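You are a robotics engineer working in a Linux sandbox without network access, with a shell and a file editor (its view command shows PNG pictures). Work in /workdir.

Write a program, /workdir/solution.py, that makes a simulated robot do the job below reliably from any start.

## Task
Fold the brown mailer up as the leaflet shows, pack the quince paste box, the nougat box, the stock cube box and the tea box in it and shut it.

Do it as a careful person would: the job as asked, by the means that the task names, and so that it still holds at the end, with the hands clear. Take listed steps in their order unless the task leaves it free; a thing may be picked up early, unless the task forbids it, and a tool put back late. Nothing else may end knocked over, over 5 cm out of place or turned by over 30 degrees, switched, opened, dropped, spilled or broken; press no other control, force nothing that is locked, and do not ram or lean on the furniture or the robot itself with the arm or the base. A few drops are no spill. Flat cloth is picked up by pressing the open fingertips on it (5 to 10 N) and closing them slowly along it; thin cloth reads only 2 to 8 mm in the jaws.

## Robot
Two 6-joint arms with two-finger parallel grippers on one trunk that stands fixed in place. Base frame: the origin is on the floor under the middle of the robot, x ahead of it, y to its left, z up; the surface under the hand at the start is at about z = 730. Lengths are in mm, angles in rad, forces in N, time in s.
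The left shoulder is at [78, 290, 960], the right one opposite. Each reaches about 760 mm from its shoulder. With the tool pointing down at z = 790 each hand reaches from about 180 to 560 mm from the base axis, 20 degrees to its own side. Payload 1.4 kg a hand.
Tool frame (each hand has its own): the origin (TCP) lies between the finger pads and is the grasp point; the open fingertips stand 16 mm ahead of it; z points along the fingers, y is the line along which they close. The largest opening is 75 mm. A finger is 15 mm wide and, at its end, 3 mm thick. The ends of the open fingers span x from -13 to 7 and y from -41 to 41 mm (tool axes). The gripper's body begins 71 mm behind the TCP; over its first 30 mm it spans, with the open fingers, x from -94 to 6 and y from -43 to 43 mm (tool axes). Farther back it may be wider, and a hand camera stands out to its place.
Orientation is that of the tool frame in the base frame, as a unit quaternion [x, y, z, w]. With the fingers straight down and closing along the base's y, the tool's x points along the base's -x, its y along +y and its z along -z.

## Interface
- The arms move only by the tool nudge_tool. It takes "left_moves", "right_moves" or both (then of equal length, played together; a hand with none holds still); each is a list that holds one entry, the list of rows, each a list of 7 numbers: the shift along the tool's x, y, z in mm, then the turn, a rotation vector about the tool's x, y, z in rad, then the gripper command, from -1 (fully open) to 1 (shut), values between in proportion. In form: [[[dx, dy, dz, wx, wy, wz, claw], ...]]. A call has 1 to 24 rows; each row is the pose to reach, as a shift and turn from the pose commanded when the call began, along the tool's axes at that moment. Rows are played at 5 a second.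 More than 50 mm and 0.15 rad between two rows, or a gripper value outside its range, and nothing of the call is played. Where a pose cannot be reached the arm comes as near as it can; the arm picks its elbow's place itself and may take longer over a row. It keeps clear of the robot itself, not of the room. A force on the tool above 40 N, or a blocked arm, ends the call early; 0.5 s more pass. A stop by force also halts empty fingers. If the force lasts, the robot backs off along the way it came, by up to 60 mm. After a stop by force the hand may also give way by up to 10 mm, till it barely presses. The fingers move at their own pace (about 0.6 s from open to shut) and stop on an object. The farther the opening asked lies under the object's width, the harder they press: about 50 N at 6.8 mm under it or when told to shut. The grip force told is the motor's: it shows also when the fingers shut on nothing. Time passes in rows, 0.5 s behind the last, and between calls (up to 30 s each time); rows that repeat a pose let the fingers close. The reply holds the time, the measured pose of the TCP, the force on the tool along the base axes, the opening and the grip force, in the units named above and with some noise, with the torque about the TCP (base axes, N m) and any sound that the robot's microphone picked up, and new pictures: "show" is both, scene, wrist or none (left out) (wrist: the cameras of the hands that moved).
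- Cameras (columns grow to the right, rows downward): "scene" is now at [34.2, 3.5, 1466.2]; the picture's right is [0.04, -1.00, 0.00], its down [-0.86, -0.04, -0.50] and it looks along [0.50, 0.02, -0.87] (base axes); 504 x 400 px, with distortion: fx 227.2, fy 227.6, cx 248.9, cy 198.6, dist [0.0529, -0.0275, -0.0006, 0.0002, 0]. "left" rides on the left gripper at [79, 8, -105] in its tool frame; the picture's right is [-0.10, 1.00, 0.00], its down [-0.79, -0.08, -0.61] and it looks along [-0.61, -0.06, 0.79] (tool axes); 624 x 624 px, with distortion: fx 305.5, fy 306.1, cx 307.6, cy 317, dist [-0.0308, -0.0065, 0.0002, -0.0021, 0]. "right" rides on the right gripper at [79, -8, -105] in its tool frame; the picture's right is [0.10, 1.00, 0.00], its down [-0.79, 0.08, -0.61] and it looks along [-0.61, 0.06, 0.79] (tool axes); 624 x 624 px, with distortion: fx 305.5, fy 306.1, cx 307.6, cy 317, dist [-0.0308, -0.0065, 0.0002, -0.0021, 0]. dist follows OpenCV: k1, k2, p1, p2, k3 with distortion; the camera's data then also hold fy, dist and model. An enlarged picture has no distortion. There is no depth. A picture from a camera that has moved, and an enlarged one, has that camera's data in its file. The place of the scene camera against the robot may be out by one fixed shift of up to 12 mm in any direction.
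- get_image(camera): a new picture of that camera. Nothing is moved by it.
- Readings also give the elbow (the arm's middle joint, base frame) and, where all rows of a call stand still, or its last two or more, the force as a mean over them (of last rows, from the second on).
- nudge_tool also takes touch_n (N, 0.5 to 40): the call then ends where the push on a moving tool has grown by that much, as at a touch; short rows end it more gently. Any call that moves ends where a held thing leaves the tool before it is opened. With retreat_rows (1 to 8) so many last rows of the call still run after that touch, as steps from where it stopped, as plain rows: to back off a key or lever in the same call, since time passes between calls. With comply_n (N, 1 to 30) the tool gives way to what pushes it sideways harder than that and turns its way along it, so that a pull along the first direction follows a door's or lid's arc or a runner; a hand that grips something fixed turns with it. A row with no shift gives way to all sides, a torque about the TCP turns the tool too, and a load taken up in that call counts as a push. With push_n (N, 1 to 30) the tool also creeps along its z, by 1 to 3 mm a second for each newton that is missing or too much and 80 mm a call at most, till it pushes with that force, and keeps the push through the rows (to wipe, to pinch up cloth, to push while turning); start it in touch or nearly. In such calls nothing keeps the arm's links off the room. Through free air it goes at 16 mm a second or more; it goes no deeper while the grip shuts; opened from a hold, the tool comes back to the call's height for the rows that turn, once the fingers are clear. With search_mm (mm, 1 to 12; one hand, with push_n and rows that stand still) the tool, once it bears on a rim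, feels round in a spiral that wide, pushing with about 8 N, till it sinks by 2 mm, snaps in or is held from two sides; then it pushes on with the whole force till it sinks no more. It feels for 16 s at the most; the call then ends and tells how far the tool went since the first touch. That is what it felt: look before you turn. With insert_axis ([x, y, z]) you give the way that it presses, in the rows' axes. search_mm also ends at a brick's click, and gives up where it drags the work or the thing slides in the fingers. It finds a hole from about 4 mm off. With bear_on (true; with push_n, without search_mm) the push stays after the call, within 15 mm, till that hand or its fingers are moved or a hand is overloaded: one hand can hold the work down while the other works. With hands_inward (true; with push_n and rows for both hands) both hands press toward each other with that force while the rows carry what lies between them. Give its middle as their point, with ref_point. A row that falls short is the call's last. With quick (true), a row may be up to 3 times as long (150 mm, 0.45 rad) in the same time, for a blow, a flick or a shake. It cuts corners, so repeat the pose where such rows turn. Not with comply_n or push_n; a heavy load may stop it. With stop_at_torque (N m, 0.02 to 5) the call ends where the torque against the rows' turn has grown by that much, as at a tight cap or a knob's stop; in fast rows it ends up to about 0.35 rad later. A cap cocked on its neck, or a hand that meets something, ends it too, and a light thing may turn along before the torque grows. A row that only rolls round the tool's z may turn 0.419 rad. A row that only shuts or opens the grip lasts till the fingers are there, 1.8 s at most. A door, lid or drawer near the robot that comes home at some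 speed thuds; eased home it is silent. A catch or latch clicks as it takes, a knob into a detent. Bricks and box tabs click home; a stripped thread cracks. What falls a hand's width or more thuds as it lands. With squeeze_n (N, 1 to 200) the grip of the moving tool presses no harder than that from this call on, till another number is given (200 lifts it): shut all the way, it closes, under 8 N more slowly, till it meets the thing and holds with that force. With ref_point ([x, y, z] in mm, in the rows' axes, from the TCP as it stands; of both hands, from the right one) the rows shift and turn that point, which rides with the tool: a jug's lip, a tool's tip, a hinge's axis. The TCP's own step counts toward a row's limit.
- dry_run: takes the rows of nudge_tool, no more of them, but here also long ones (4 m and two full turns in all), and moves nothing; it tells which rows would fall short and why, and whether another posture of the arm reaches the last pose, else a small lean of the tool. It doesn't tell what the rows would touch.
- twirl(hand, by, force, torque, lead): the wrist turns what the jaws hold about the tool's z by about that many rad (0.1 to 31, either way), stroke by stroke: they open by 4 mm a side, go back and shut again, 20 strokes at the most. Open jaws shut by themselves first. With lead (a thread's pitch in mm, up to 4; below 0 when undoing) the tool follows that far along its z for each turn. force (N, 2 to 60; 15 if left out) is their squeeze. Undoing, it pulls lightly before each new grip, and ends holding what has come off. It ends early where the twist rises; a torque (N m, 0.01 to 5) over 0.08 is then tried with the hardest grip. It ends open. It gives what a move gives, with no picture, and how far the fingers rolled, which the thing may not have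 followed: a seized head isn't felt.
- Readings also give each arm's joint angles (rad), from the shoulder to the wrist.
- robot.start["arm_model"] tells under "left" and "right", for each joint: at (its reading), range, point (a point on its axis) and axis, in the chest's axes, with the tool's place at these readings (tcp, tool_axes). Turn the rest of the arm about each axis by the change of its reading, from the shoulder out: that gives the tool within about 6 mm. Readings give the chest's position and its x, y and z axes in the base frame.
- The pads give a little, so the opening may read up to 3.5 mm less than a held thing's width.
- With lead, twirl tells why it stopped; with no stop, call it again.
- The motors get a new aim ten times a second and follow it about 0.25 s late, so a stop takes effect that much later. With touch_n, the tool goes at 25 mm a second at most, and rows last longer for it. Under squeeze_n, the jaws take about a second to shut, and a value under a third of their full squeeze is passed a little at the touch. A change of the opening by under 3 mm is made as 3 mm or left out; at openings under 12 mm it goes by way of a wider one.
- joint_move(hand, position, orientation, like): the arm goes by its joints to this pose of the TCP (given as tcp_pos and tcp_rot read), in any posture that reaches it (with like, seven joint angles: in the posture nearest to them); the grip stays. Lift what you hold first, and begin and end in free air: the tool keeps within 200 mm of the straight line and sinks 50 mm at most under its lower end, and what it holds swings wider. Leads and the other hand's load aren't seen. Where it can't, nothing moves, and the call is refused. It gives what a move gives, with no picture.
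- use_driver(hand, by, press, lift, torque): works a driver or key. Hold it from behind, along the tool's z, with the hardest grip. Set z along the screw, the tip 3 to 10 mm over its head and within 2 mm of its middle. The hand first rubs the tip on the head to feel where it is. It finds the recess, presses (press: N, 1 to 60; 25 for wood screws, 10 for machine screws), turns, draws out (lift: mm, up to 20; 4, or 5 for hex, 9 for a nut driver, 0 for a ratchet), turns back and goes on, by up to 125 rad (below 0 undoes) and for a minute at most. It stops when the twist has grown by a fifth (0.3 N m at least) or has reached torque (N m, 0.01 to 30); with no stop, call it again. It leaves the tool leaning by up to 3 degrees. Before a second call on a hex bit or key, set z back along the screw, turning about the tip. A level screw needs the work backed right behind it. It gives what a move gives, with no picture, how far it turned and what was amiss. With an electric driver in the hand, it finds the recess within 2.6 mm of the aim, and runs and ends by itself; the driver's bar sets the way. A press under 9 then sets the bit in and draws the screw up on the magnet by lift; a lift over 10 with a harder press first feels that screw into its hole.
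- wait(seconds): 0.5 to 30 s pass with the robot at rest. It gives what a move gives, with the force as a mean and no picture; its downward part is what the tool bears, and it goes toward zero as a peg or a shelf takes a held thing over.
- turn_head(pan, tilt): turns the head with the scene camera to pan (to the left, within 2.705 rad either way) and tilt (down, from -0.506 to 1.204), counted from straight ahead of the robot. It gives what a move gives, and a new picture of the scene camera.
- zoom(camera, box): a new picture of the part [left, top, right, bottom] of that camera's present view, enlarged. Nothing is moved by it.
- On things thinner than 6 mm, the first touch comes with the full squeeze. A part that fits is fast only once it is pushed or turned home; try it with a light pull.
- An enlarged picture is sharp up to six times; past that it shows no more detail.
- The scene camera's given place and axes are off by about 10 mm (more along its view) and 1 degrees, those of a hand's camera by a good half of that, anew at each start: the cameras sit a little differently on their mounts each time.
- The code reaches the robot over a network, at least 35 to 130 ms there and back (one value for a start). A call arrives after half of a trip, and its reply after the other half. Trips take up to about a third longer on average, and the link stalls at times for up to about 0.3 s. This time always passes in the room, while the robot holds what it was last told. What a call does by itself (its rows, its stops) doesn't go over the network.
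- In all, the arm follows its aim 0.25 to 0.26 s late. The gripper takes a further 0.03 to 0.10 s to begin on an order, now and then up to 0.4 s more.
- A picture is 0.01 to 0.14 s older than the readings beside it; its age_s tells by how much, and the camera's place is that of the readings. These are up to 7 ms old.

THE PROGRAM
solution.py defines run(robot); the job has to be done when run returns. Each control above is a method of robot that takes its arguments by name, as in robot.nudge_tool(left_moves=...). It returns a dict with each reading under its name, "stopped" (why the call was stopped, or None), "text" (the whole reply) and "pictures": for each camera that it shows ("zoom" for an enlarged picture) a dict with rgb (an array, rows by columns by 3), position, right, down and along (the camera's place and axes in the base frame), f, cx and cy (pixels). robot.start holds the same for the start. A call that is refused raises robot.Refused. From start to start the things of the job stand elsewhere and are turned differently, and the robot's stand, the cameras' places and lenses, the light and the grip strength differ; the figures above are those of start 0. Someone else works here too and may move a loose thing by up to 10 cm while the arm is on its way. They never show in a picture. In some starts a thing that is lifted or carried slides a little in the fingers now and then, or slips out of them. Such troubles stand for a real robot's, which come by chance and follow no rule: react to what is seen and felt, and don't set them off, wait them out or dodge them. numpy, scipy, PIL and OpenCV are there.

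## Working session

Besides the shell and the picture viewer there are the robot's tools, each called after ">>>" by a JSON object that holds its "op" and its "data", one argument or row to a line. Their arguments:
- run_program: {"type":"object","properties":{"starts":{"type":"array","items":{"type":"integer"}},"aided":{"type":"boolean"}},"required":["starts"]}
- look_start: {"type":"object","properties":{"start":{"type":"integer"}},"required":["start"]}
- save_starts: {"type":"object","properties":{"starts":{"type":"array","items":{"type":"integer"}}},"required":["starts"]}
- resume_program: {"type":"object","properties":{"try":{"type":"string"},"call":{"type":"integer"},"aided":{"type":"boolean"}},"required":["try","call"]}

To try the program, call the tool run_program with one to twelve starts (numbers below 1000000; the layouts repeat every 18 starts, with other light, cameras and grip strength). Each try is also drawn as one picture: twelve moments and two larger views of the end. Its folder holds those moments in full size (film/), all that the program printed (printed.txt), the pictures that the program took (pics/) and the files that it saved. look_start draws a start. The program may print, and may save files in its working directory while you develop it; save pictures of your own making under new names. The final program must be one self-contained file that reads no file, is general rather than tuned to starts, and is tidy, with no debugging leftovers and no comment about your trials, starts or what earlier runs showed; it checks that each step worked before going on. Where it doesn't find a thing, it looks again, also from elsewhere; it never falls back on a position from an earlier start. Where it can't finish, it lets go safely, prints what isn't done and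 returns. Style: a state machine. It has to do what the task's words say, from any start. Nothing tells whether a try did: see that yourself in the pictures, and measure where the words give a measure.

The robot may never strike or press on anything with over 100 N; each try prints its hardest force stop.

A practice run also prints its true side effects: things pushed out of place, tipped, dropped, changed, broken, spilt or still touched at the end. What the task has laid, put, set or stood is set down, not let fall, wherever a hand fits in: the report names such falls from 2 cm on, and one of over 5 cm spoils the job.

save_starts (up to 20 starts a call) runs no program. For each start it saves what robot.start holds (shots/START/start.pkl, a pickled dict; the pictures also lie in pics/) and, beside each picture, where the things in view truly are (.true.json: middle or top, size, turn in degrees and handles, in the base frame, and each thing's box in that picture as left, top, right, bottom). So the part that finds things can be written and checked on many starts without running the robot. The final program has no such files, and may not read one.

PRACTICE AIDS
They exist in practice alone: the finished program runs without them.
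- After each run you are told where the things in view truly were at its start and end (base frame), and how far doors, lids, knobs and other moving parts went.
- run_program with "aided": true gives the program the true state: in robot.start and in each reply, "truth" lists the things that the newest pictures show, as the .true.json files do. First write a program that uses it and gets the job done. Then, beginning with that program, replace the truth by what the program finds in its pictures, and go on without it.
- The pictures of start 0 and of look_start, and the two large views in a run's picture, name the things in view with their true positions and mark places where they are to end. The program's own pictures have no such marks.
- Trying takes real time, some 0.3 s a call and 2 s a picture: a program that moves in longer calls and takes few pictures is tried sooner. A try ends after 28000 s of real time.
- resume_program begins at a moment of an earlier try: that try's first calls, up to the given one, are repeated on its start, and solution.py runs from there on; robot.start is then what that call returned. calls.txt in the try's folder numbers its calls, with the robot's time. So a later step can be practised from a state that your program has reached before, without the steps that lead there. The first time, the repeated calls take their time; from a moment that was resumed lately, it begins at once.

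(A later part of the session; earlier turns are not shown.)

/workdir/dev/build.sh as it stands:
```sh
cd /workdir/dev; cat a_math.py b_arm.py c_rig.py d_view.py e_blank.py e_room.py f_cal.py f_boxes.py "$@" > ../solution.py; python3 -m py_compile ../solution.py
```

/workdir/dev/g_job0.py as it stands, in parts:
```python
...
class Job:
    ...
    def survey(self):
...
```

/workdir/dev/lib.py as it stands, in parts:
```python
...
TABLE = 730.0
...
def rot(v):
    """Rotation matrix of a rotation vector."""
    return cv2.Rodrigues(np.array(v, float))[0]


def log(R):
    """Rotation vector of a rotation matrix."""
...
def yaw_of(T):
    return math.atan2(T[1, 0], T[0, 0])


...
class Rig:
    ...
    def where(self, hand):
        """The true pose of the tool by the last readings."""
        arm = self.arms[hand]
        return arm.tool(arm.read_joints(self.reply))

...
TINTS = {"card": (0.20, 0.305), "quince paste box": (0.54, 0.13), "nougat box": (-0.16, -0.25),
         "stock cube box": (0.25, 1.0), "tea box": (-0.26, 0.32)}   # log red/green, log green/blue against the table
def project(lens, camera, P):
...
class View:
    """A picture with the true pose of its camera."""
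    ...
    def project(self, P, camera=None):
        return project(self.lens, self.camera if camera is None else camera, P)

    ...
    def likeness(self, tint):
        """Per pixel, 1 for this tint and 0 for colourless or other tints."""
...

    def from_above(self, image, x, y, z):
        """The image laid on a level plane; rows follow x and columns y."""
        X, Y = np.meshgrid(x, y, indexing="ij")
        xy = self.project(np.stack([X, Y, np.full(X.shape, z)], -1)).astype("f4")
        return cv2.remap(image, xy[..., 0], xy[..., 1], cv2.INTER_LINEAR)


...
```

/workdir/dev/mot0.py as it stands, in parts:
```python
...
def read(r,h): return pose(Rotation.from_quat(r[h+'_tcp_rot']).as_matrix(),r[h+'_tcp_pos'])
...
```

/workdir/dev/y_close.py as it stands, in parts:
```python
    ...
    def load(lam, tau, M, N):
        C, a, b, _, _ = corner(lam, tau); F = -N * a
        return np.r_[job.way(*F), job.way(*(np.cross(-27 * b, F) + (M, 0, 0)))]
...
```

View /tmp/m.png

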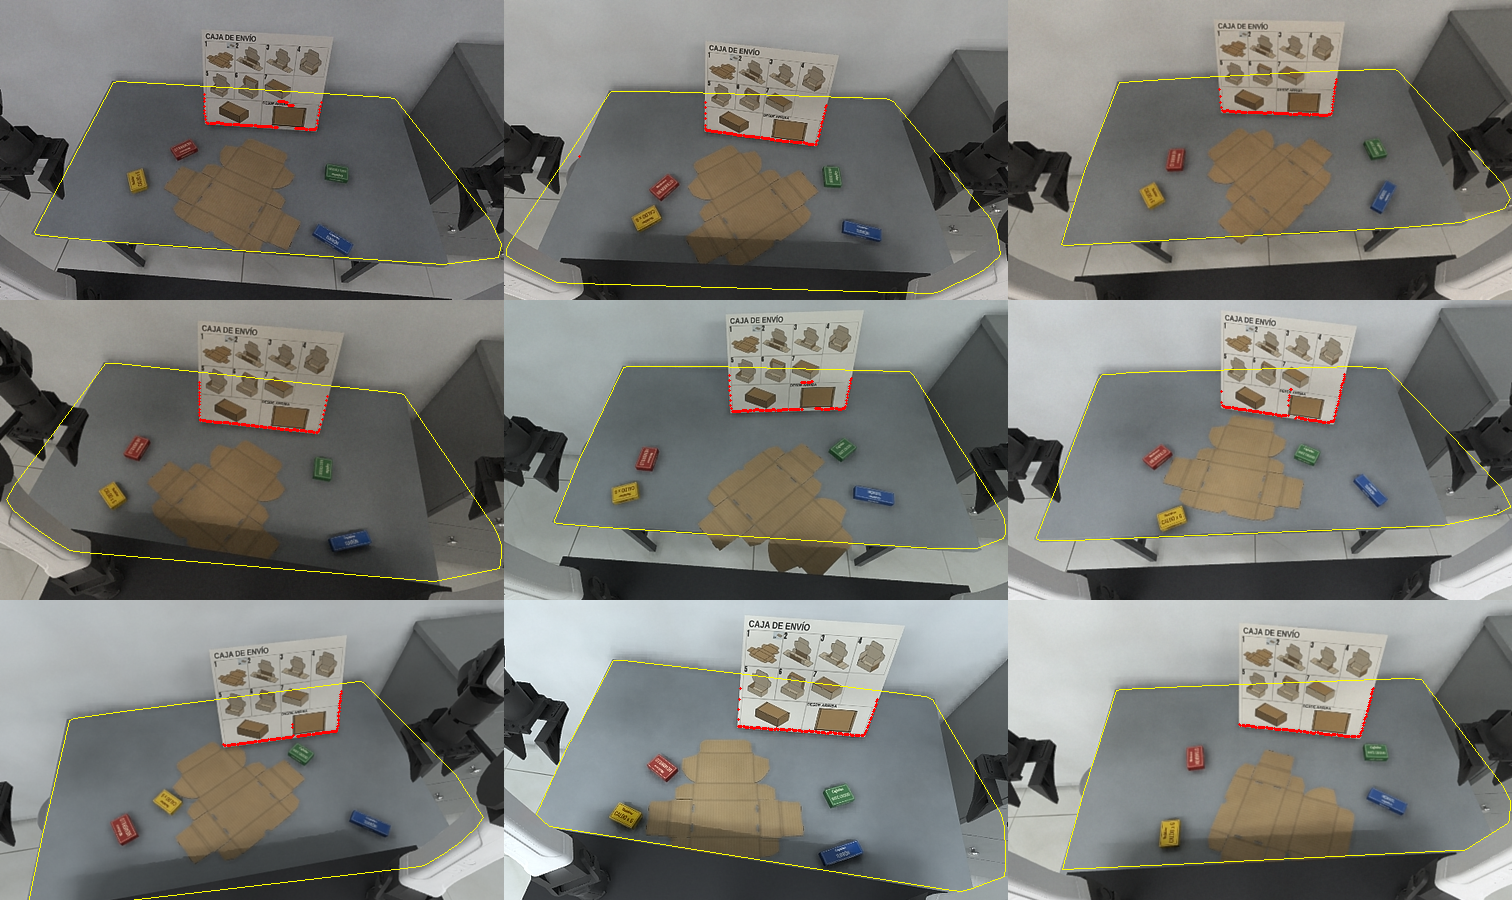

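```bash
cd /workdir/dev; cat > g_table.py <<'EOF'


# ---------------------------------------------------------------- the table

class Table:
    """The table's near and side edges as far as they show, and the foot of the leaflet that stands on it."""

    def __init__(self, view):
        x, y = np.arange(100, 900, 4.0), np.arange(-800, 800, 4.0)
        light = cv2.GaussianBlur(np.log(view.grey + 10), (0, 0), 0.5)
        coloured = np.max([view.likeness(tint) for name, tint in TINTS.items() if name != "card"], 0)
        best = (-1,)
        for yaw in np.radians(np.arange(-15, 15.1, 0.5)):
            plan = view.from_above(light, x, y, TABLE, yaw)
            across, along = (np.abs(slope) > 0.022 for slope in np.gradient(plan))
            across, along = across[:, np.abs(y) < 420].mean(1), along[(x > 420) & (x < 800)].mean(0)
            best = max(best, (across[x > 600].max() + along[y > 440].max() + along[y < -440].max()
                              + (across ** 4).sum() / 10, yaw, across, along, plan), key=lambda found: found[0])
        _, yaw, across, along, plan = best
        self.turn = rot([0, 0, yaw])[:2, :2]
        self.near = x[(x < 380) & (across > 0.6)].max(initial=x[0])
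        self.left = y[(y > 440) & (along > 0.45)].min(initial=y[-1])
        self.right = y[(y < -440) & (along > 0.45)].max(initial=y[0])
        level = np.median(plan[(x > 400) & (x < 620)][:, np.abs(y) < 480][:, ::2])
        card, other = (view.from_above(mask, x, y, TABLE, yaw) for mask in (view.likeness(TINTS["card"]), coloured))
        things = cv2.dilate((other > 0.5).astype("u1"), np.ones((9, 9))) | (card > 0.6)
        bright = (plan > level + 0.22) & (things == 0) & (x > 450)[:, None] & (y < self.left - 40) & (y > self.right + 40)
        bright = cv2.morphologyEx(bright.astype("u1"), cv2.MORPH_OPEN, np.ones((1, 7))) > 0
        self.foot = np.c_[x[bright.argmax(0)], y][bright.any(0)] @ self.turn.T

    def within(self, points):
        """How far the points all lie inside the table's edges."""
        x, y = (np.reshape(points, (-1, np.shape(points)[-1]))[:, :2] @ self.turn).T
        return min(x.min() - self.near, self.left - y.max(), y.min() - self.right)

    def before_leaflet(self, points, radius=0.0):
        """How far the points, or balls about them, all keep in front of the leaflet and the wall."""
        to = self.foot - np.reshape(points, (-1, np.shape(points)[-1]))[:, None, :2]
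        return (np.where(to[..., 0] > 0, np.linalg.norm(to, axis=2), np.where(np.abs(to[..., 1]) < 4, to[..., 0], np.abs(to[..., 1]))).min(1, initial=500) - radius).min()
EOF
python3 - <<'EOF'
s=open('d_view.py').read()
s=s.replace('''    def from_above(self, image, x, y, z):
        """The image laid on a level plane; rows follow x and columns y."""
        X, Y = np.meshgrid(x, y, indexing="ij")
        xy = self.project(np.stack([X, Y, np.full(X.shape, z)], -1)).astype("f4")''','''    def from_above(self, image, x, y, z, yaw=0.0):
        """The image laid on a level plane; rows follow x and columns y, both turned by yaw."""
        X, Y = np.meshgrid(x, y, indexing="ij")
        xy = self.project(np.stack([X, Y, np.full(X.shape, z)], -1) @ rot([0, 0, yaw]).T).astype("f4")''')
open('d_view.py','w').write(s)
EOF
cat a_math.py b_arm.py c_rig.py d_view.py e_blank.py e_room.py f_cal.py f_boxes.py g_table.py > lib.py; cat > v1.py <<'EOF'
from lib import *
import pickle, glob, time
from PIL import Image
S = []
for f in sorted(glob.glob('/workdir/runs/072_*/survey.pkl')):
    d = pickle.load(open(f, 'rb')); rgb, lens = d['wide']
    v = View(dict(lens, rgb=rgb), d['eye'], d['balls']); t0 = time.time()
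    t = Table(v); im = rgb.copy()
    P = np.array([(900, t.left), (t.near, t.left), (t.near, t.right), (900, t.right)]) @ t.turn.T; cv2.polylines(im, [v.project(np.c_[P, np.full(len(P), TABLE)]).round().astype('i4')], False, (255, 255, 0), 1)
    for p in t.foot: cv2.circle(im, tuple(v.project(np.r_[p, TABLE]).round().astype(int).tolist()), 1, (255, 0, 0), -1)
    print(f[-18:-11], t.near, t.left, t.right, round(math.degrees(yaw_of(t.turn)),1), 'leaflet', t.foot[:,0].min().round(), t.before_leaflet([500, 0]).round(), time.time() - t0)
    S.append(im[:300])
Image.fromarray(cv2.resize(np.vstack([np.hstack(S[i:i+3]) for i in (0, 3, 6)]), None, fx=.8, fy=.8, interpolation=cv2.INTER_AREA)).save('/tmp/m.png'); print(S[0].shape)
EOF
python3 v1.py
```

```text
start18 288.0 644.0 -540.0 0.0 leaflet 768.0 268.0 0.21973299980163574
start19 276.0 596.0 -588.0 0.5 leaflet 634.0 155.0 0.20447254180908203
start20 284.0 592.0 -592.0 0.5 leaflet 734.0 260.0 0.2338268756866455
start21 276.0 636.0 -496.0 0.0 leaflet 644.0 145.0 0.11589717864990234
start22 272.0 576.0 -608.0 0.5 leaflet 735.0 242.0 0.21933722496032715
start23 292.0 648.0 -536.0 -0.5 leaflet 694.0 244.0 0.12210345268249512
start24 272.0 544.0 -640.0 0.5 leaflet 640.0 141.0 0.19391393661499023
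start25 308.0 596.0 -592.0 -1.0 leaflet 652.0 152.0 0.2180032730102539
start26 280.0 536.0 -648.0 -0.5 leaflet 613.0 167.0 0.2386338710784912
(300, 504, 3)
```

View /tmp/m.png

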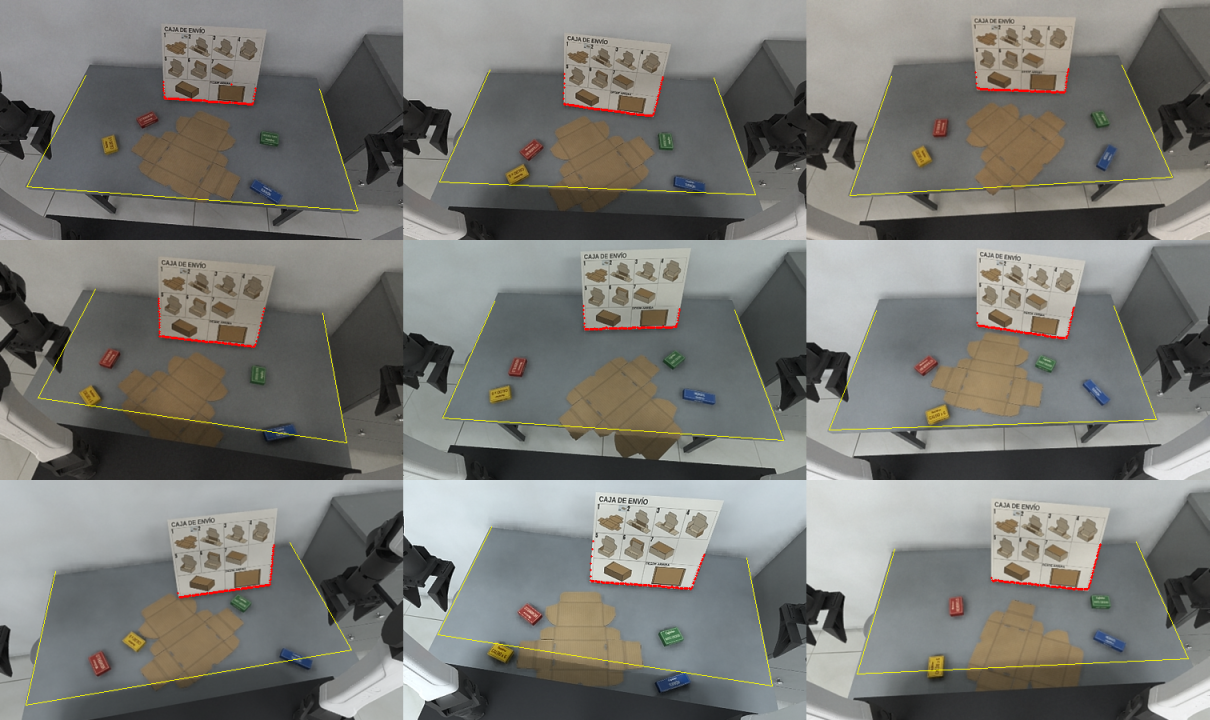

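```bash
cd /workdir; sed -n '/^def run/,$p' runs/035_start11/solution.py; cut -c1-170 runs/035_start11/printed.txt | head -30; echo; cut -c1-170 runs/037_start11/printed.txt | head -30; grep -n "def lift_base" -A14 runs/035_start11/solution.py | cut -c1-250 | tail -16
```

```text
def run(robot):
    job = restore(Job, robot, '/workdir/runs/034_start11/ck_side.pkl'); rig = job.rig
    try:
        at, way = job.at, job.way
        P = lambda x, y, psi: flat_pose(x, y, math.radians(psi - 90), TABLE + HALF)
        pin2(job, 'right', 25, 73, 48, 16, 5, lean=0)
        lift_base(job, 'left', (1, 0, 0))
        checkpoint(job, 'lifted')
        rig.play(rig.track('left').line(hold_front(job, 24, 24, r=75), opening=36).hold(1)); tell(job, 'left', 'before')
        rig.play(rig.track('left').line(hold_front(job, 22, 22), step=12).hold(1)); tell(job, 'left', 'in')
        rig.play(rig.track('left').hold(4, 0)); tell(job, 'left', 'shut'); print(rig.reply['left_gripper_width'], rig.reply['left_finger_force'])
        checkpoint(job, 'pinched')
        def roll(t, be):
            H = 2 + 6 * be / 138; V = 2.7
            return t.line(hold_front(job, be, be), step=12, force=load_front(job, be, H * cosd(be) + V * sind(be), V * cosd(be) - H * sind(be)))
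        for goal in (45, 75, 105):
            t = rig.track('left')
            for be in (goal - 20, goal - 10, goal): roll(t, be)
            rig.play(t.hold(1)); tell(job, 'left', f'roll{goal}', goal != 75)
        unpin(job, 'right', (0, 140, 60)); job.park('right')
        for be in (115, 128, 138, 143):
            rig.play(roll(rig.track('left'), be).hold(1)); tell(job, 'left', f'roll{be}', be == 143)
        t = rig.track('left')
        for be in (130, 120, 110, 100, 90, 80):
            f = (be - 80) / 60; t.line(hold_front(job, be, be), step=12, force=load_front(job, be, f * (8 * cosd(be) + 2 * sind(be)), f * (2 * cosd(be) - 8 * sind(be))))
        rig.play(t.hold(1)); tell(job, 'left', 'back')
        for goal in (50, 20, 0):
            t = rig.track('left')
            for be in (goal + 20, goal + 10, goal):
                M = min(300, (80 - be) * 13); t.line(hold_front(job, be, 80), step=12, force=load_front(job, 80, 0, -2 - M / 113 / max(cosd(be), .5), M))
            rig.play(t.hold(1)); tell(job, 'left', f'down{goal}', goal != 20)
        checkpoint(job, 'down')
        for al in (100, 112, 120):
            rig.play(rig.track('left').line(hold_front(job, 0, al), force=load_front(job, al, 0, -6, 300)).hold(1)); tell(job, 'left', f'front{al}', al == 120)
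        rig.play(rig.track('left').line(hold_front(job, 0, 90), force=load_front(job, 90, 0, -6, 130)).hold(1)); tell(job, 'left', f'front90')
        checkpoint(job, 'up')
    finally:
        sheets()
lift10.0 tip [  35. -105.   30.] lag [-1.  1. -0.] F [-1. -9. -0.] [54]  [401.0, 158.0, 740.0] 166.0 8 back=8 front=3
lift20.0 tip [ 35. -98.  57.] lag [-0.  0. -1.] F [ 1. -9. -1.] [56]  [401.0, 157.0, 747.0] 166.0 16 back=16 front=7 Router=2
lift30.0 tip [ 35. -87.  82.] lag [-0. -1. -2.] F [  3. -10.   3.] [58]  [400.0, 153.0, 756.0] 166.0 26 back=26 front=7 Router=3
lift40.0 tip [ 34. -72. 106.] lag [-1. -2. -2.] F [-0. -9.  3.] [60]  [399.0, 148.0, 764.0] 166.0 35 back=35 front=7 Router=3
lift50.0 tip [ 34. -54. 126.] lag [-1. -4. -2.] F [-0. -8.  4.] [62]  [397.0, 143.0, 771.0] 166.0 44 back=44 front=7 Router=3
lift60.0 tip [ 34. -34. 142.] lag [-1. -7. -3.] F [ 1. -7.  5.] [64]  [396.0, 137.0, 777.0] 166.0 52 back=52 front=10 Router=3
lift70.0 tip [ 34. -15. 154.] lag [ -1. -14.  -4.] F [ 0. -7.  8.] [66]  [395.0, 131.0, 781.0] 166.0 59 back=59 front=11 Router=3
rel tip [  38. -130.  154.] lag [ 3. -2. -2.] F [ 0.  1. -1.] [68]  [401.0, 155.0, 751.0] 166.0 20 back=20 Router=3
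CHECKPOINT lifted call 68
before tip [  -1. -115.   79.] lag [-1.  0.  1.] F [1. 2. 3.] [70]  [401.0, 155.0, 751.0] 166.0 20 back=20 Router=3
in tip [  2. -71.  52.] lag [ 2. -1. -0.] F [-1. -3. -2.] [72]  [401.0, 156.0, 751.0] 166.0 20 back=20 Router=3
shut tip [  2. -71.  52.] lag [ 2. -1. -1.] F [-1. -1. -1.] [74]  [401.0, 155.0, 751.0] 166.0 21 back=21 Router=3
2.2 53.1
CHECKPOINT pinched call 74
roll45 tip [  2. -37. 102.] lag [2. 3. 4.] F [-2. -6.  2.] [76]  [397.0, 142.0, 773.0] 166.0 46 back=46 front=-3 Router=4
roll75 tip [  3.  20. 137.] lag [ 3. -1.  3.] F [ 1. -5.  5.] [78]  [392.0, 120.0, 788.0] 166.0 73 back=72 front=3 Lbe=-2 Rbe=-3 Router=3
roll105 tip [  3.  94. 135.] lag [3. 2. 1.] F [ 1. -1.  9.] [80]  [385.0, 90.0, 787.0] 166.0 105 back=104 Router=2
   <81> right hand out of reach, approached as far as the arm can: row 2 (row 2: the arm would meet the other arm; short by 17.0 mm and 0.052 rad)
Traceback (most recent call last):
  File "solution.py", line 925, in run
    unpin(job, 'right', (0, 140, 60)); job.park('right')
    ~~~~~^^^^^^^^^^^^^^^^^^^^^^^^^^^^
  File "solution.py", line 856, in unpin
    rig.play(rig.track(hand).press((0, 0, 0)).line(shifted(T, UP * 10), shifted(T, job.way(*back))))
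    ~~~~~~~~^^^^^^^^^^^^^^^^^^^^^^^^^^^^^^^^^^^^^^^^^^^^^^^^^^^^^^^^^^^^^^^^^^^^^^^^^^^^^^^^^^^^^^^^
  File "solution.py", line 352, in play

room 32.98685092669439
press tip [  3. 150.  86.] lag [ 2. -8. -7.] F [ 1.  1. 11.] [85]  [381.0, 76.0, 770.0] 166.0 143 back=138 front=-3 Louter=-2 lid=5 Router=-2
back tip [  3.  30. 141.] lag [ 3. -3.  4.] F [-3. -1.  2.] [87]  [393.0, 124.0, 788.0] 165.0 86 back=86 front=-5 Router=-2
down50 tip [  0. -33. 110.] lag [  0. -12.  -2.] F [ 1. -1.  5.] [89]  [404.0, 152.0, 773.0] 166.0 47 back=65 front=35
down20 tip [ -0. -61.  59.] lag [-0. -7. -5.] F [0. 0. 2.] [91]  [406.0, 162.0, 748.0] 166.0 16 back=65 front=65
down0 tip [ -0. -67.  26.] lag [-0. -6.  1.] F [ 1. -0.  8.] [93]  [407.0, 165.0, 731.0] 166.0 0 back=65 front=81
CHECKPOINT down call 93
front100 tip [ -0. -56.  26.] lag [-0. -4.  1.] F [ 3. -1.  6.] [95]  [407.0, 165.0, 731.0] 166.0 0 back=65 front=101
front112 tip [ -1. -50.  24.] lag [-1. -3.  0.] F [ 1. -1.  6.] [97]  [407.0, 164.0, 731.0] 166.0 0 back=65 front=112
front120 tip [ -1. -46.  22.] lag [-1. -1.  0.] F [-0. -2.  5.] [99]  [406.0, 162.0, 731.0] 166.0 0 back=65 front=120
front90 tip [  0. -60.  27.] lag [ 0. -3.  1.] F [-1.  1.  5.] [101]  [406.0, 162.0, 731.0] 166.0 0 back=65 front=91
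CHECKPOINT up call 101
882:def lift_base(job, hand, xdir, H=10, V=2, a=80, W=50, top=70, u=35):
883-    rig, at, way = job.rig, job.at, job.way
884-    R = axes(way(0, cosd(a), -sind(a)), x=way(*xdir)); low = -np.sign(R[2, 1]); pt = (0, low * W / 2, 16)
885-    tip = lambda v, w: job.grip(R, pt, at(u, v, w + 3 * cosd(a)))
886-    t = rig.track(hand).swing(tip(-123, 50), W).line(tip(-119, 7), step=12).line(tip(-119, 1), step=3).hold(1).line(tip(-104, 1), step=3).hold(1)
887-    t.line(tip(-109, 1), force=way(0, 4, -1)).press(way(0, H, -1), 2).hold(1)
888-    arc = lambda th, r=165: tip(56.5 - r * cosd(th), 1 + r * sind(th))
889-    for th in np.arange(2.5, top + 1, 2.5):
890-        f = V * min(1, th / 15)
891-        t.line(arc(th), force=way(0, H * cosd(th) + f * sind(th), f * cosd(th) - H * sind(th)))
892-        if th % 10 == 0: rig.play(t); tell(job, hand, f'lift{th}', th in (30, 70), point=pt); t = rig.track(hand)
893-    rig.play(rig.track(hand).line(arc(top - 15), force=way(0, 5 * cosd(top - 15), -5 * sind(top - 15)), step=10).line(arc(top - 30, 170), force=(0, 0, 0), step=10).line(arc(top - 30, 240))); tell(job, hand, 'rel', 1, point=pt)
894-def pin2(job, hand, u, v, pitch, N, H=0, lean=0.2):
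895-    rig, at, way = job.rig, job.at, job.way
896-    R = axes(way(-lean, -cosd(pitch), -sind(pitch)), x=way(1, 0, 0))
```

```bash
cd /workdir; for r in 051 055 056 060; do echo "## $r"; cut -c1-190 runs/${r}_start11/printed.txt | grep -v CHECK | head -22; done; sed -n '/^def run/,$p' runs/055_start11/solution.py
```

```text
## 051
prop tip [64. 93. 13.] lag [ 0.  0. -1.] F [ 1. -0. -1.] [106]  [440.0, 108.0, 735.0] -130.0 3 back=69 front=63 Rbe=-140
out tip [166.  85.  56.] lag [ 1. -1. -1.] F [-2.  0. -2.] [108]  [440.0, 108.0, 736.0] -130.0 4 back=70 front=63 Rbe=-98
free fit [450.7 112. ] -128.8 moved [-8.4  6.9] {'front': 56, 'back': 75, 'lid': -2} share 0.62 [112]  [441.0, 111.0, 736.0] -129.0 3 front=62
held fit [427.2   0.5] -90.6 moved [-0.5  7.2] {'back': 81, 'lid': 0} share 0.91 [118]  [423.0, 0.0, 732.0] -90.0 1 back=81 front=90 Rbe=-74
ear1 tip [-65.  45.  29.] lag [-2.  5.  1.] F [-2. -4.  3.] [122]  [425.0, -3.0, 733.0] -91.0 2 back=78 front=92 Lbe=160 Lwing=-2
out tip [-174.   32.   84.] lag [-0.  0. -0.] F [ 1.  1. -2.] [124]  [425.0, -3.0, 733.0] -91.0 2 back=78 front=92 Lbe=82 Lwing=-1
ear-1 tip [-66. -28.  24.] lag [-1.  3.  0.] F [-1.  4.  0.] [126]  [424.0, -3.0, 733.0] -91.0 1 back=79 front=92 Lbe=82 Lfe=166
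out tip [-175.  -28.   79.] lag [-1. -2.  1.] F [ 0.  1. -1.] [128]  [424.0, -3.0, 733.0] -91.0 1 back=79 front=92 Lbe=82 Lfe=87
under tip [-200.  -12.    7.] lag [ 2. -0. -1.] F [-1.  2. -2.] [131]  [426.0, -6.0, 753.0] -91.0 11 back=79 front=74 Lbe=82 Lfe=87
down tip [-196.  -13.   32.] lag [-0. -1. -4.] F [-2.  2. -3.] [133]  [423.0, -8.0, 733.0] -92.0 1 back=79 front=84 Lbe=82 Lfe=87 Linner=7 Louter=12 Ltop=8
outer tip [-85. -13. 103.] lag [ 3. -1.  1.] F [-2. -2. -0.] [135]  [423.0, -8.0, 733.0] -92.0 1 front=84 Lbe=90 Lfe=90 Linner=6 Louter=90 Ltop=7 Lwing=-1
braced tip [-85. -13. 103.] lag [ 3. -1.  1.] F [-2. -1.  0.] [137]  [423.0, -8.0, 731.0] -92.0 0 back=84 front=92 Lbe=90 Lfe=90 Linner=6 Louter=90 Ltop=7 Lwing=-1
inner160 tip [-76. -12.  81.] lag [ 3. -0.  1.] F [-0. -1.  3.] [141]  [423.0, -8.0, 731.0] -92.0 0 front=92 Lbe=90 Lfe=90 Linner=13 Louter=90 Ltop=54 Lwing=-1
inner220 tip [-96. -12.  39.] lag [ 2. -1.  1.] F [2. 1. 4.] [145]  [423.0, -8.0, 731.0] -92.0 0 back=84 front=92 Lbe=90 Lfe=90 Linner=64 Louter=90 Ltop=68 Lwing=-1
W20 tip [-85. -13.  18.] lag [10. -1.  3.] F [ 1. -2. -0.] [149]  [423.0, -8.0, 731.0] -92.0 0 back=84 front=92 Lbe=90 Lfe=90 Linner=98 Louter=90 Ltop=69 Lwing=-1
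19.8 0.5
W7 tip [-89. -13.  18.] lag [ 6. -1.  3.] F [ 1. -1. -0.] [152]  [423.0, -8.0, 731.0] -92.0 0 back=84 front=92 Lbe=90 Lfe=90 Linner=111 Louter=90 Ltop=69 Lwing=-1
9.0 14.9
tilt3 tip [-90. -15.  19.] lag [ 5. -3.  0.] F [-0. -2. 11.] [154]  [425.0, -8.0, 737.0] -91.0 3 back=84 front=92 Lbe=90 Lfe=90 Linner=111 Louter=90 Ltop=69 Lwing=-1
tilt6 tip [-90. -13.  22.] lag [ 5. -3. -0.] F [-1. -2. 12.] [156]  [426.0, -8.0, 740.0] -91.0 6 back=84 front=92 Lbe=90 Lfe=90 Linner=111 Louter=90 Ltop=69 Lwing=-1
## 055
inner165 tip [-85. -17.  69.] lag [ 4. -5. -6.] F [2. 0. 3.] [140]  [424.0, -10.0, 732.0] -92.0 0 back=84 front=92 Lbe=89 Lfe=90 Linner=11 Louter=89 Ltop=73 Lwing=-1
inner180 tip [-85. -17.  62.] lag [ 2. -5. -4.] F [ 0. -1.  4.] [142]  [424.0, -10.0, 731.0] -92.0 0 back=84 front=92 Lbe=89 Lfe=90 Linner=22 Louter=89 Ltop=74 Lwing=-1
eased tip [-86. -17.  62.] lag [ 1. -5. -4.] F [-0.  0.  3.] [144]  [424.0, -10.0, 732.0] -92.0 0 back=82 front=85 Lbe=89 Lfe=89 Linner=19 Louter=89 Ltop=78 Lwing=-1
W42 tip [-84. -26.  36.] lag [ -4. -13. -17.] F [0. 0. 2.] [146]  [424.0, -10.0, 732.0] -92.0 0 back=83 front=85 Lbe=89 Lfe=89 Linner=49 Louter=88 Ltop=85 Lwing=-1
W40 tip [-85. -26.  32.] lag [ -5. -14. -13.] F [-1. -1.  2.] [148]  [424.0, -10.0, 732.0] -92.0 0 back=83 front=85 Lbe=89 Lfe=89 Linner=54 Louter=88 Ltop=87 Lwing=-1
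W36 tip [-86. -24.  27.] lag [ -4. -11.  -8.] F [ 2. -2.  4.] [150]  [424.0, -10.0, 731.0] -92.0 0 back=84 front=85 Lbe=89 Lfe=89 Linner=57 Louter=88 Ltop=90 Lwing=-1
W31 tip [-87. -21.  21.] lag [-2. -8. -4.] F [-0. -1.  2.] [152]  [424.0, -10.0, 731.0] -92.0 0 back=84 front=85 Lbe=90 Lfe=89 Linner=63 Louter=89 Ltop=91 Lwing=-1
W22 tip [-90. -20.  19.] lag [ 0. -7.  0.] F [ 1. -2.  7.] [154]  [424.0, -10.0, 731.0] -92.0 0 back=84 front=85 Lbe=91 Lfe=90 Linner=76 Louter=90 Ltop=87 Lwing=-1
   <155> stopped in row 5 (left hand): the held thing left the tool; the commanded pose is now the measured one
Traceback (most recent call last):
  File "solution.py", line 1158, in run
    roll_inner(job, 'left')
    ~~~~~~~~~~^^^^^^^^^^^^^
  File "solution.py", line 1153, in roll_inner
    rig.play(rig.track(hand).line(fork(job, s, w, W, outer=100), opening=W, force=(0, 0, -N), step=4).hold(4))
    ~~~~~~~~^^^^^^^^^^^^^^^^^^^^^^^^^^^^^^^^^^^^^^^^^^^^^^^^^^^^^^^^^^^^^^^^^^^^^^^^^^^^^^^^^^^^^^^^^^^^^^^^^^
  File "solution.py", line 352, in play
    raise Trouble(f"a move was cut short: {self.reply['stopped'] or short[0]}")
## 056
   <155> stopped in row 5 (left hand): the held thing left the tool; the commanded pose is now the measured one
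W16 tip [-93. -18.  18.] lag [-1. -5.  1.] F [ 1. -2.  5.] [157]  [425.0, -11.0, 732.0] -92.0 0 back=84 front=84 Lbe=89 Lfe=89 Linner=97 Louter=89 Ltop=75 Lwing=-1 Rbe=-67
16.5 2.4
W13 tip [-93. -17.  18.] lag [ 0. -5.  2.] F [-1. -3.  7.] [159]  [425.0, -11.0, 732.0] -92.0 0 back=84 front=84 Lbe=90 Lfe=90 Linner=104 Louter=90 Ltop=70 Lwing=-1 Rbe=-67
13.9 6.3
   <160> stopped in row 2 (left hand): the held thing left the tool; the commanded pose is now the measured one
   <161> heard: click, click
W10 tip [-95. -17.  12.] lag [-0. -5. -2.] F [-0. -1.  3.] [162]  [425.0, -11.0, 732.0] -92.0 0 back=86 front=85 Lbe=90 Lfe=90 Linner=100 Louter=90 Ltop=80 Lwing=-1 Rbe=-67
9.7 0.8
W7 tip [-96. -18.  10.] lag [ 0. -5. -4.] F [ 2. -1.  2.] [164]  [425.0, -10.0, 732.0] -92.0 1 back=87 front=85 Lbe=90 Lfe=90 Linner=99 Louter=90 Ltop=81 Lwing=-1 Rbe=-67
9.0 12.5
out tip [-474. -156.  215.] lag [-1.  2.  1.] F [ 0.  2. -2.] [167]  [425.0, -10.0, 733.0] -92.0 1 back=87 front=86 Lfe=90 Linner=98 Louter=90 Ltop=81 Rbe=-67
## 060
spot [427.6  -9.1] -92.4423138225024 0.06932377815246582
free fit [427.2  -9.2] -92.7 moved [ 0.1 -0.4] {'back': 87, 'lid': 0, 'Rbe': -68} share 0.95 [171]  [423.0, -10.0, 731.0] -92.0 0 Lfe=90 Ltop=81 Lwing=-1
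held fit [424.5  -1.8] -98.6 moved [ 1.9 -0.3] {'back': 88, 'lid': 0} share 0.93 [177]  [420.0, -3.0, 732.0] -98.0 1 back=88 front=90 Lbe=90 Lfe=90 Linner=98 Louter=90 Ltop=81 Lwing=-1 Rbe=-
ear1 tip [73. 42. 22.] lag [11.  5. -4.] F [ 3. -3.  1.] [180]  [424.0, 0.0, 732.0] -96.0 0 back=88 front=89 Lbe=90 Lfe=90 Linner=98 Louter=90 Ltop=81 Rbe=144 Rwing=2
out tip [177.  29.  80.] lag [ 4.  1. -0.] F [-1. -1. -2.] [182]  [424.0, 0.0, 732.0] -96.0 0 back=88 front=89 Lbe=90 Lfe=90 Linner=98 Louter=90 Ltop=81 Rbe=73 Rwing=2
ear-1 tip [ 67. -29.  25.] lag [ 3.  3. -0.] F [ 1.  4. -0.] [184]  [423.0, 0.0, 732.0] -96.0 0 back=88 front=89 Lbe=90 Lfe=90 Linner=98 Louter=90 Ltop=81 Rbe=73 Rfe=165 Rwing=2
out tip [176. -28.  80.] lag [ 2. -0.  0.] F [-1. -0. -2.] [186]  [423.0, 0.0, 732.0] -97.0 0 back=88 front=89 Lbe=90 Lfe=90 Linner=98 Louter=90 Ltop=81 Rbe=73 Rfe=87 Rwing=2
ears fit [427.    0.5] -97.0 moved [-2.7  2.2] {'back': 89, 'lid': -1} share 0.88 [187]  [423.0, 0.0, 732.0] -97.0 0 back=88 front=89 Lbe=90 Lfe=90 Linner=98 Louter=90 Ltop=81 Rbe=73 Rfe=87 
outer tip [ 92. -13.  94.] lag [-3. -1.  0.] F [ 2. -1.  0.] [192]  [421.0, 8.0, 733.0] -96.0 1 back=87 front=90 Lbe=90 Lfe=90 Linner=98 Louter=90 Ltop=81 Rbe=89 Rfe=89 Rinner=5 Router=87 Rt
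pre fit [425.2   9.2] -96.2 moved [-8.4 -2.8] {'back': 90, 'lid': -3, 'Router': 88} share 0.79 [194]  [421.0, 8.0, 732.0] -96.0 0 back=87 front=90 Lbe=90 Lfe=90 Linner=98 Louter=90 Ltop=81 R
inner180 tip [ 89. -15.  59.] lag [ 1. -3. -7.] F [-1.  1.  3.] [196]  [421.0, 8.0, 732.0] -96.0 0 back=88 front=90 Lbe=90 Lfe=90 Linner=98 Louter=90 Ltop=81 Rbe=89 Rfe=89 Rinner=11 Router=8
W36 tip [ 86. -19.  29.] lag [ 3. -7. -7.] F [-1. -1.  3.] [200]  [421.0, 8.0, 731.0] -96.0 0 back=88 front=90 Lbe=90 Lfe=90 Linner=98 Louter=90 Ltop=81 Rbe=89 Rfe=89 Rinner=46 Router=89 Rto
W31 tip [ 88. -18.  21.] lag [ 3. -5. -4.] F [-0. -2.  3.] [202]  [421.0, 8.0, 731.0] -96.0 0 back=88 front=90 Lbe=90 Lfe=90 Linner=98 Louter=90 Ltop=81 Rbe=89 Rfe=90 Rinner=56 Router=89 Rto
W22 tip [ 89. -17.  20.] lag [-1. -4.  1.] F [-0. -2.  7.] [204]  [421.0, 8.0, 731.0] -96.0 0 back=88 front=90 Lbe=90 Lfe=90 Linner=98 Louter=90 Ltop=81 Rbe=90 Rfe=90 Rinner=65 Router=90 Rto
W14 tip [ 93. -16.  20.] lag [-1. -4.  3.] F [ 0. -2.  9.] [206]  [421.0, 9.0, 731.0] -96.0 0 back=88 front=90 Lbe=90 Lfe=90 Linner=98 Louter=90 Ltop=81 Rbe=90 Rfe=90 Rinner=100 Router=90 Rt
   <207> heard: click, click | stopped in row 2 (right hand): the held thing left the tool; the commanded pose is now the measured one
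W10 tip [ 96. -15.  16.] lag [ 0. -3.  1.] F [-1. -0.  6.] [209]  [421.0, 9.0, 731.0] -96.0 0 back=89 front=90 Lbe=90 Lfe=90 Linner=98 Louter=90 Ltop=81 Rbe=90 Rfe=90 Rinner=100 Router=90 Rt
W7 tip [ 96. -15.  16.] lag [-1. -3.  1.] F [-2. -2.  5.] [211]  [422.0, 9.0, 731.0] -96.0 0 back=89 front=90 Lbe=90 Lfe=90 Linner=98 Louter=90 Ltop=81 Rbe=90 Rfe=90 Rinner=100 Router=90 Rto
def run(robot):
    job = restore(Job, robot, '/workdir/runs/054_start11/ck_outer.pkl'); rig = job.rig
    try:
        roll_inner(job, 'left')
        checkpoint(job, 'squeezed')
        rig.play(rig.track('left').press((0,0,0)).hold(3, 50).line(straddle(job, -1, 100, -12)).hold(1)); job.park('left'); tell(job, 'left', f'out', 1, BOX)
    finally:
        sheets()
```

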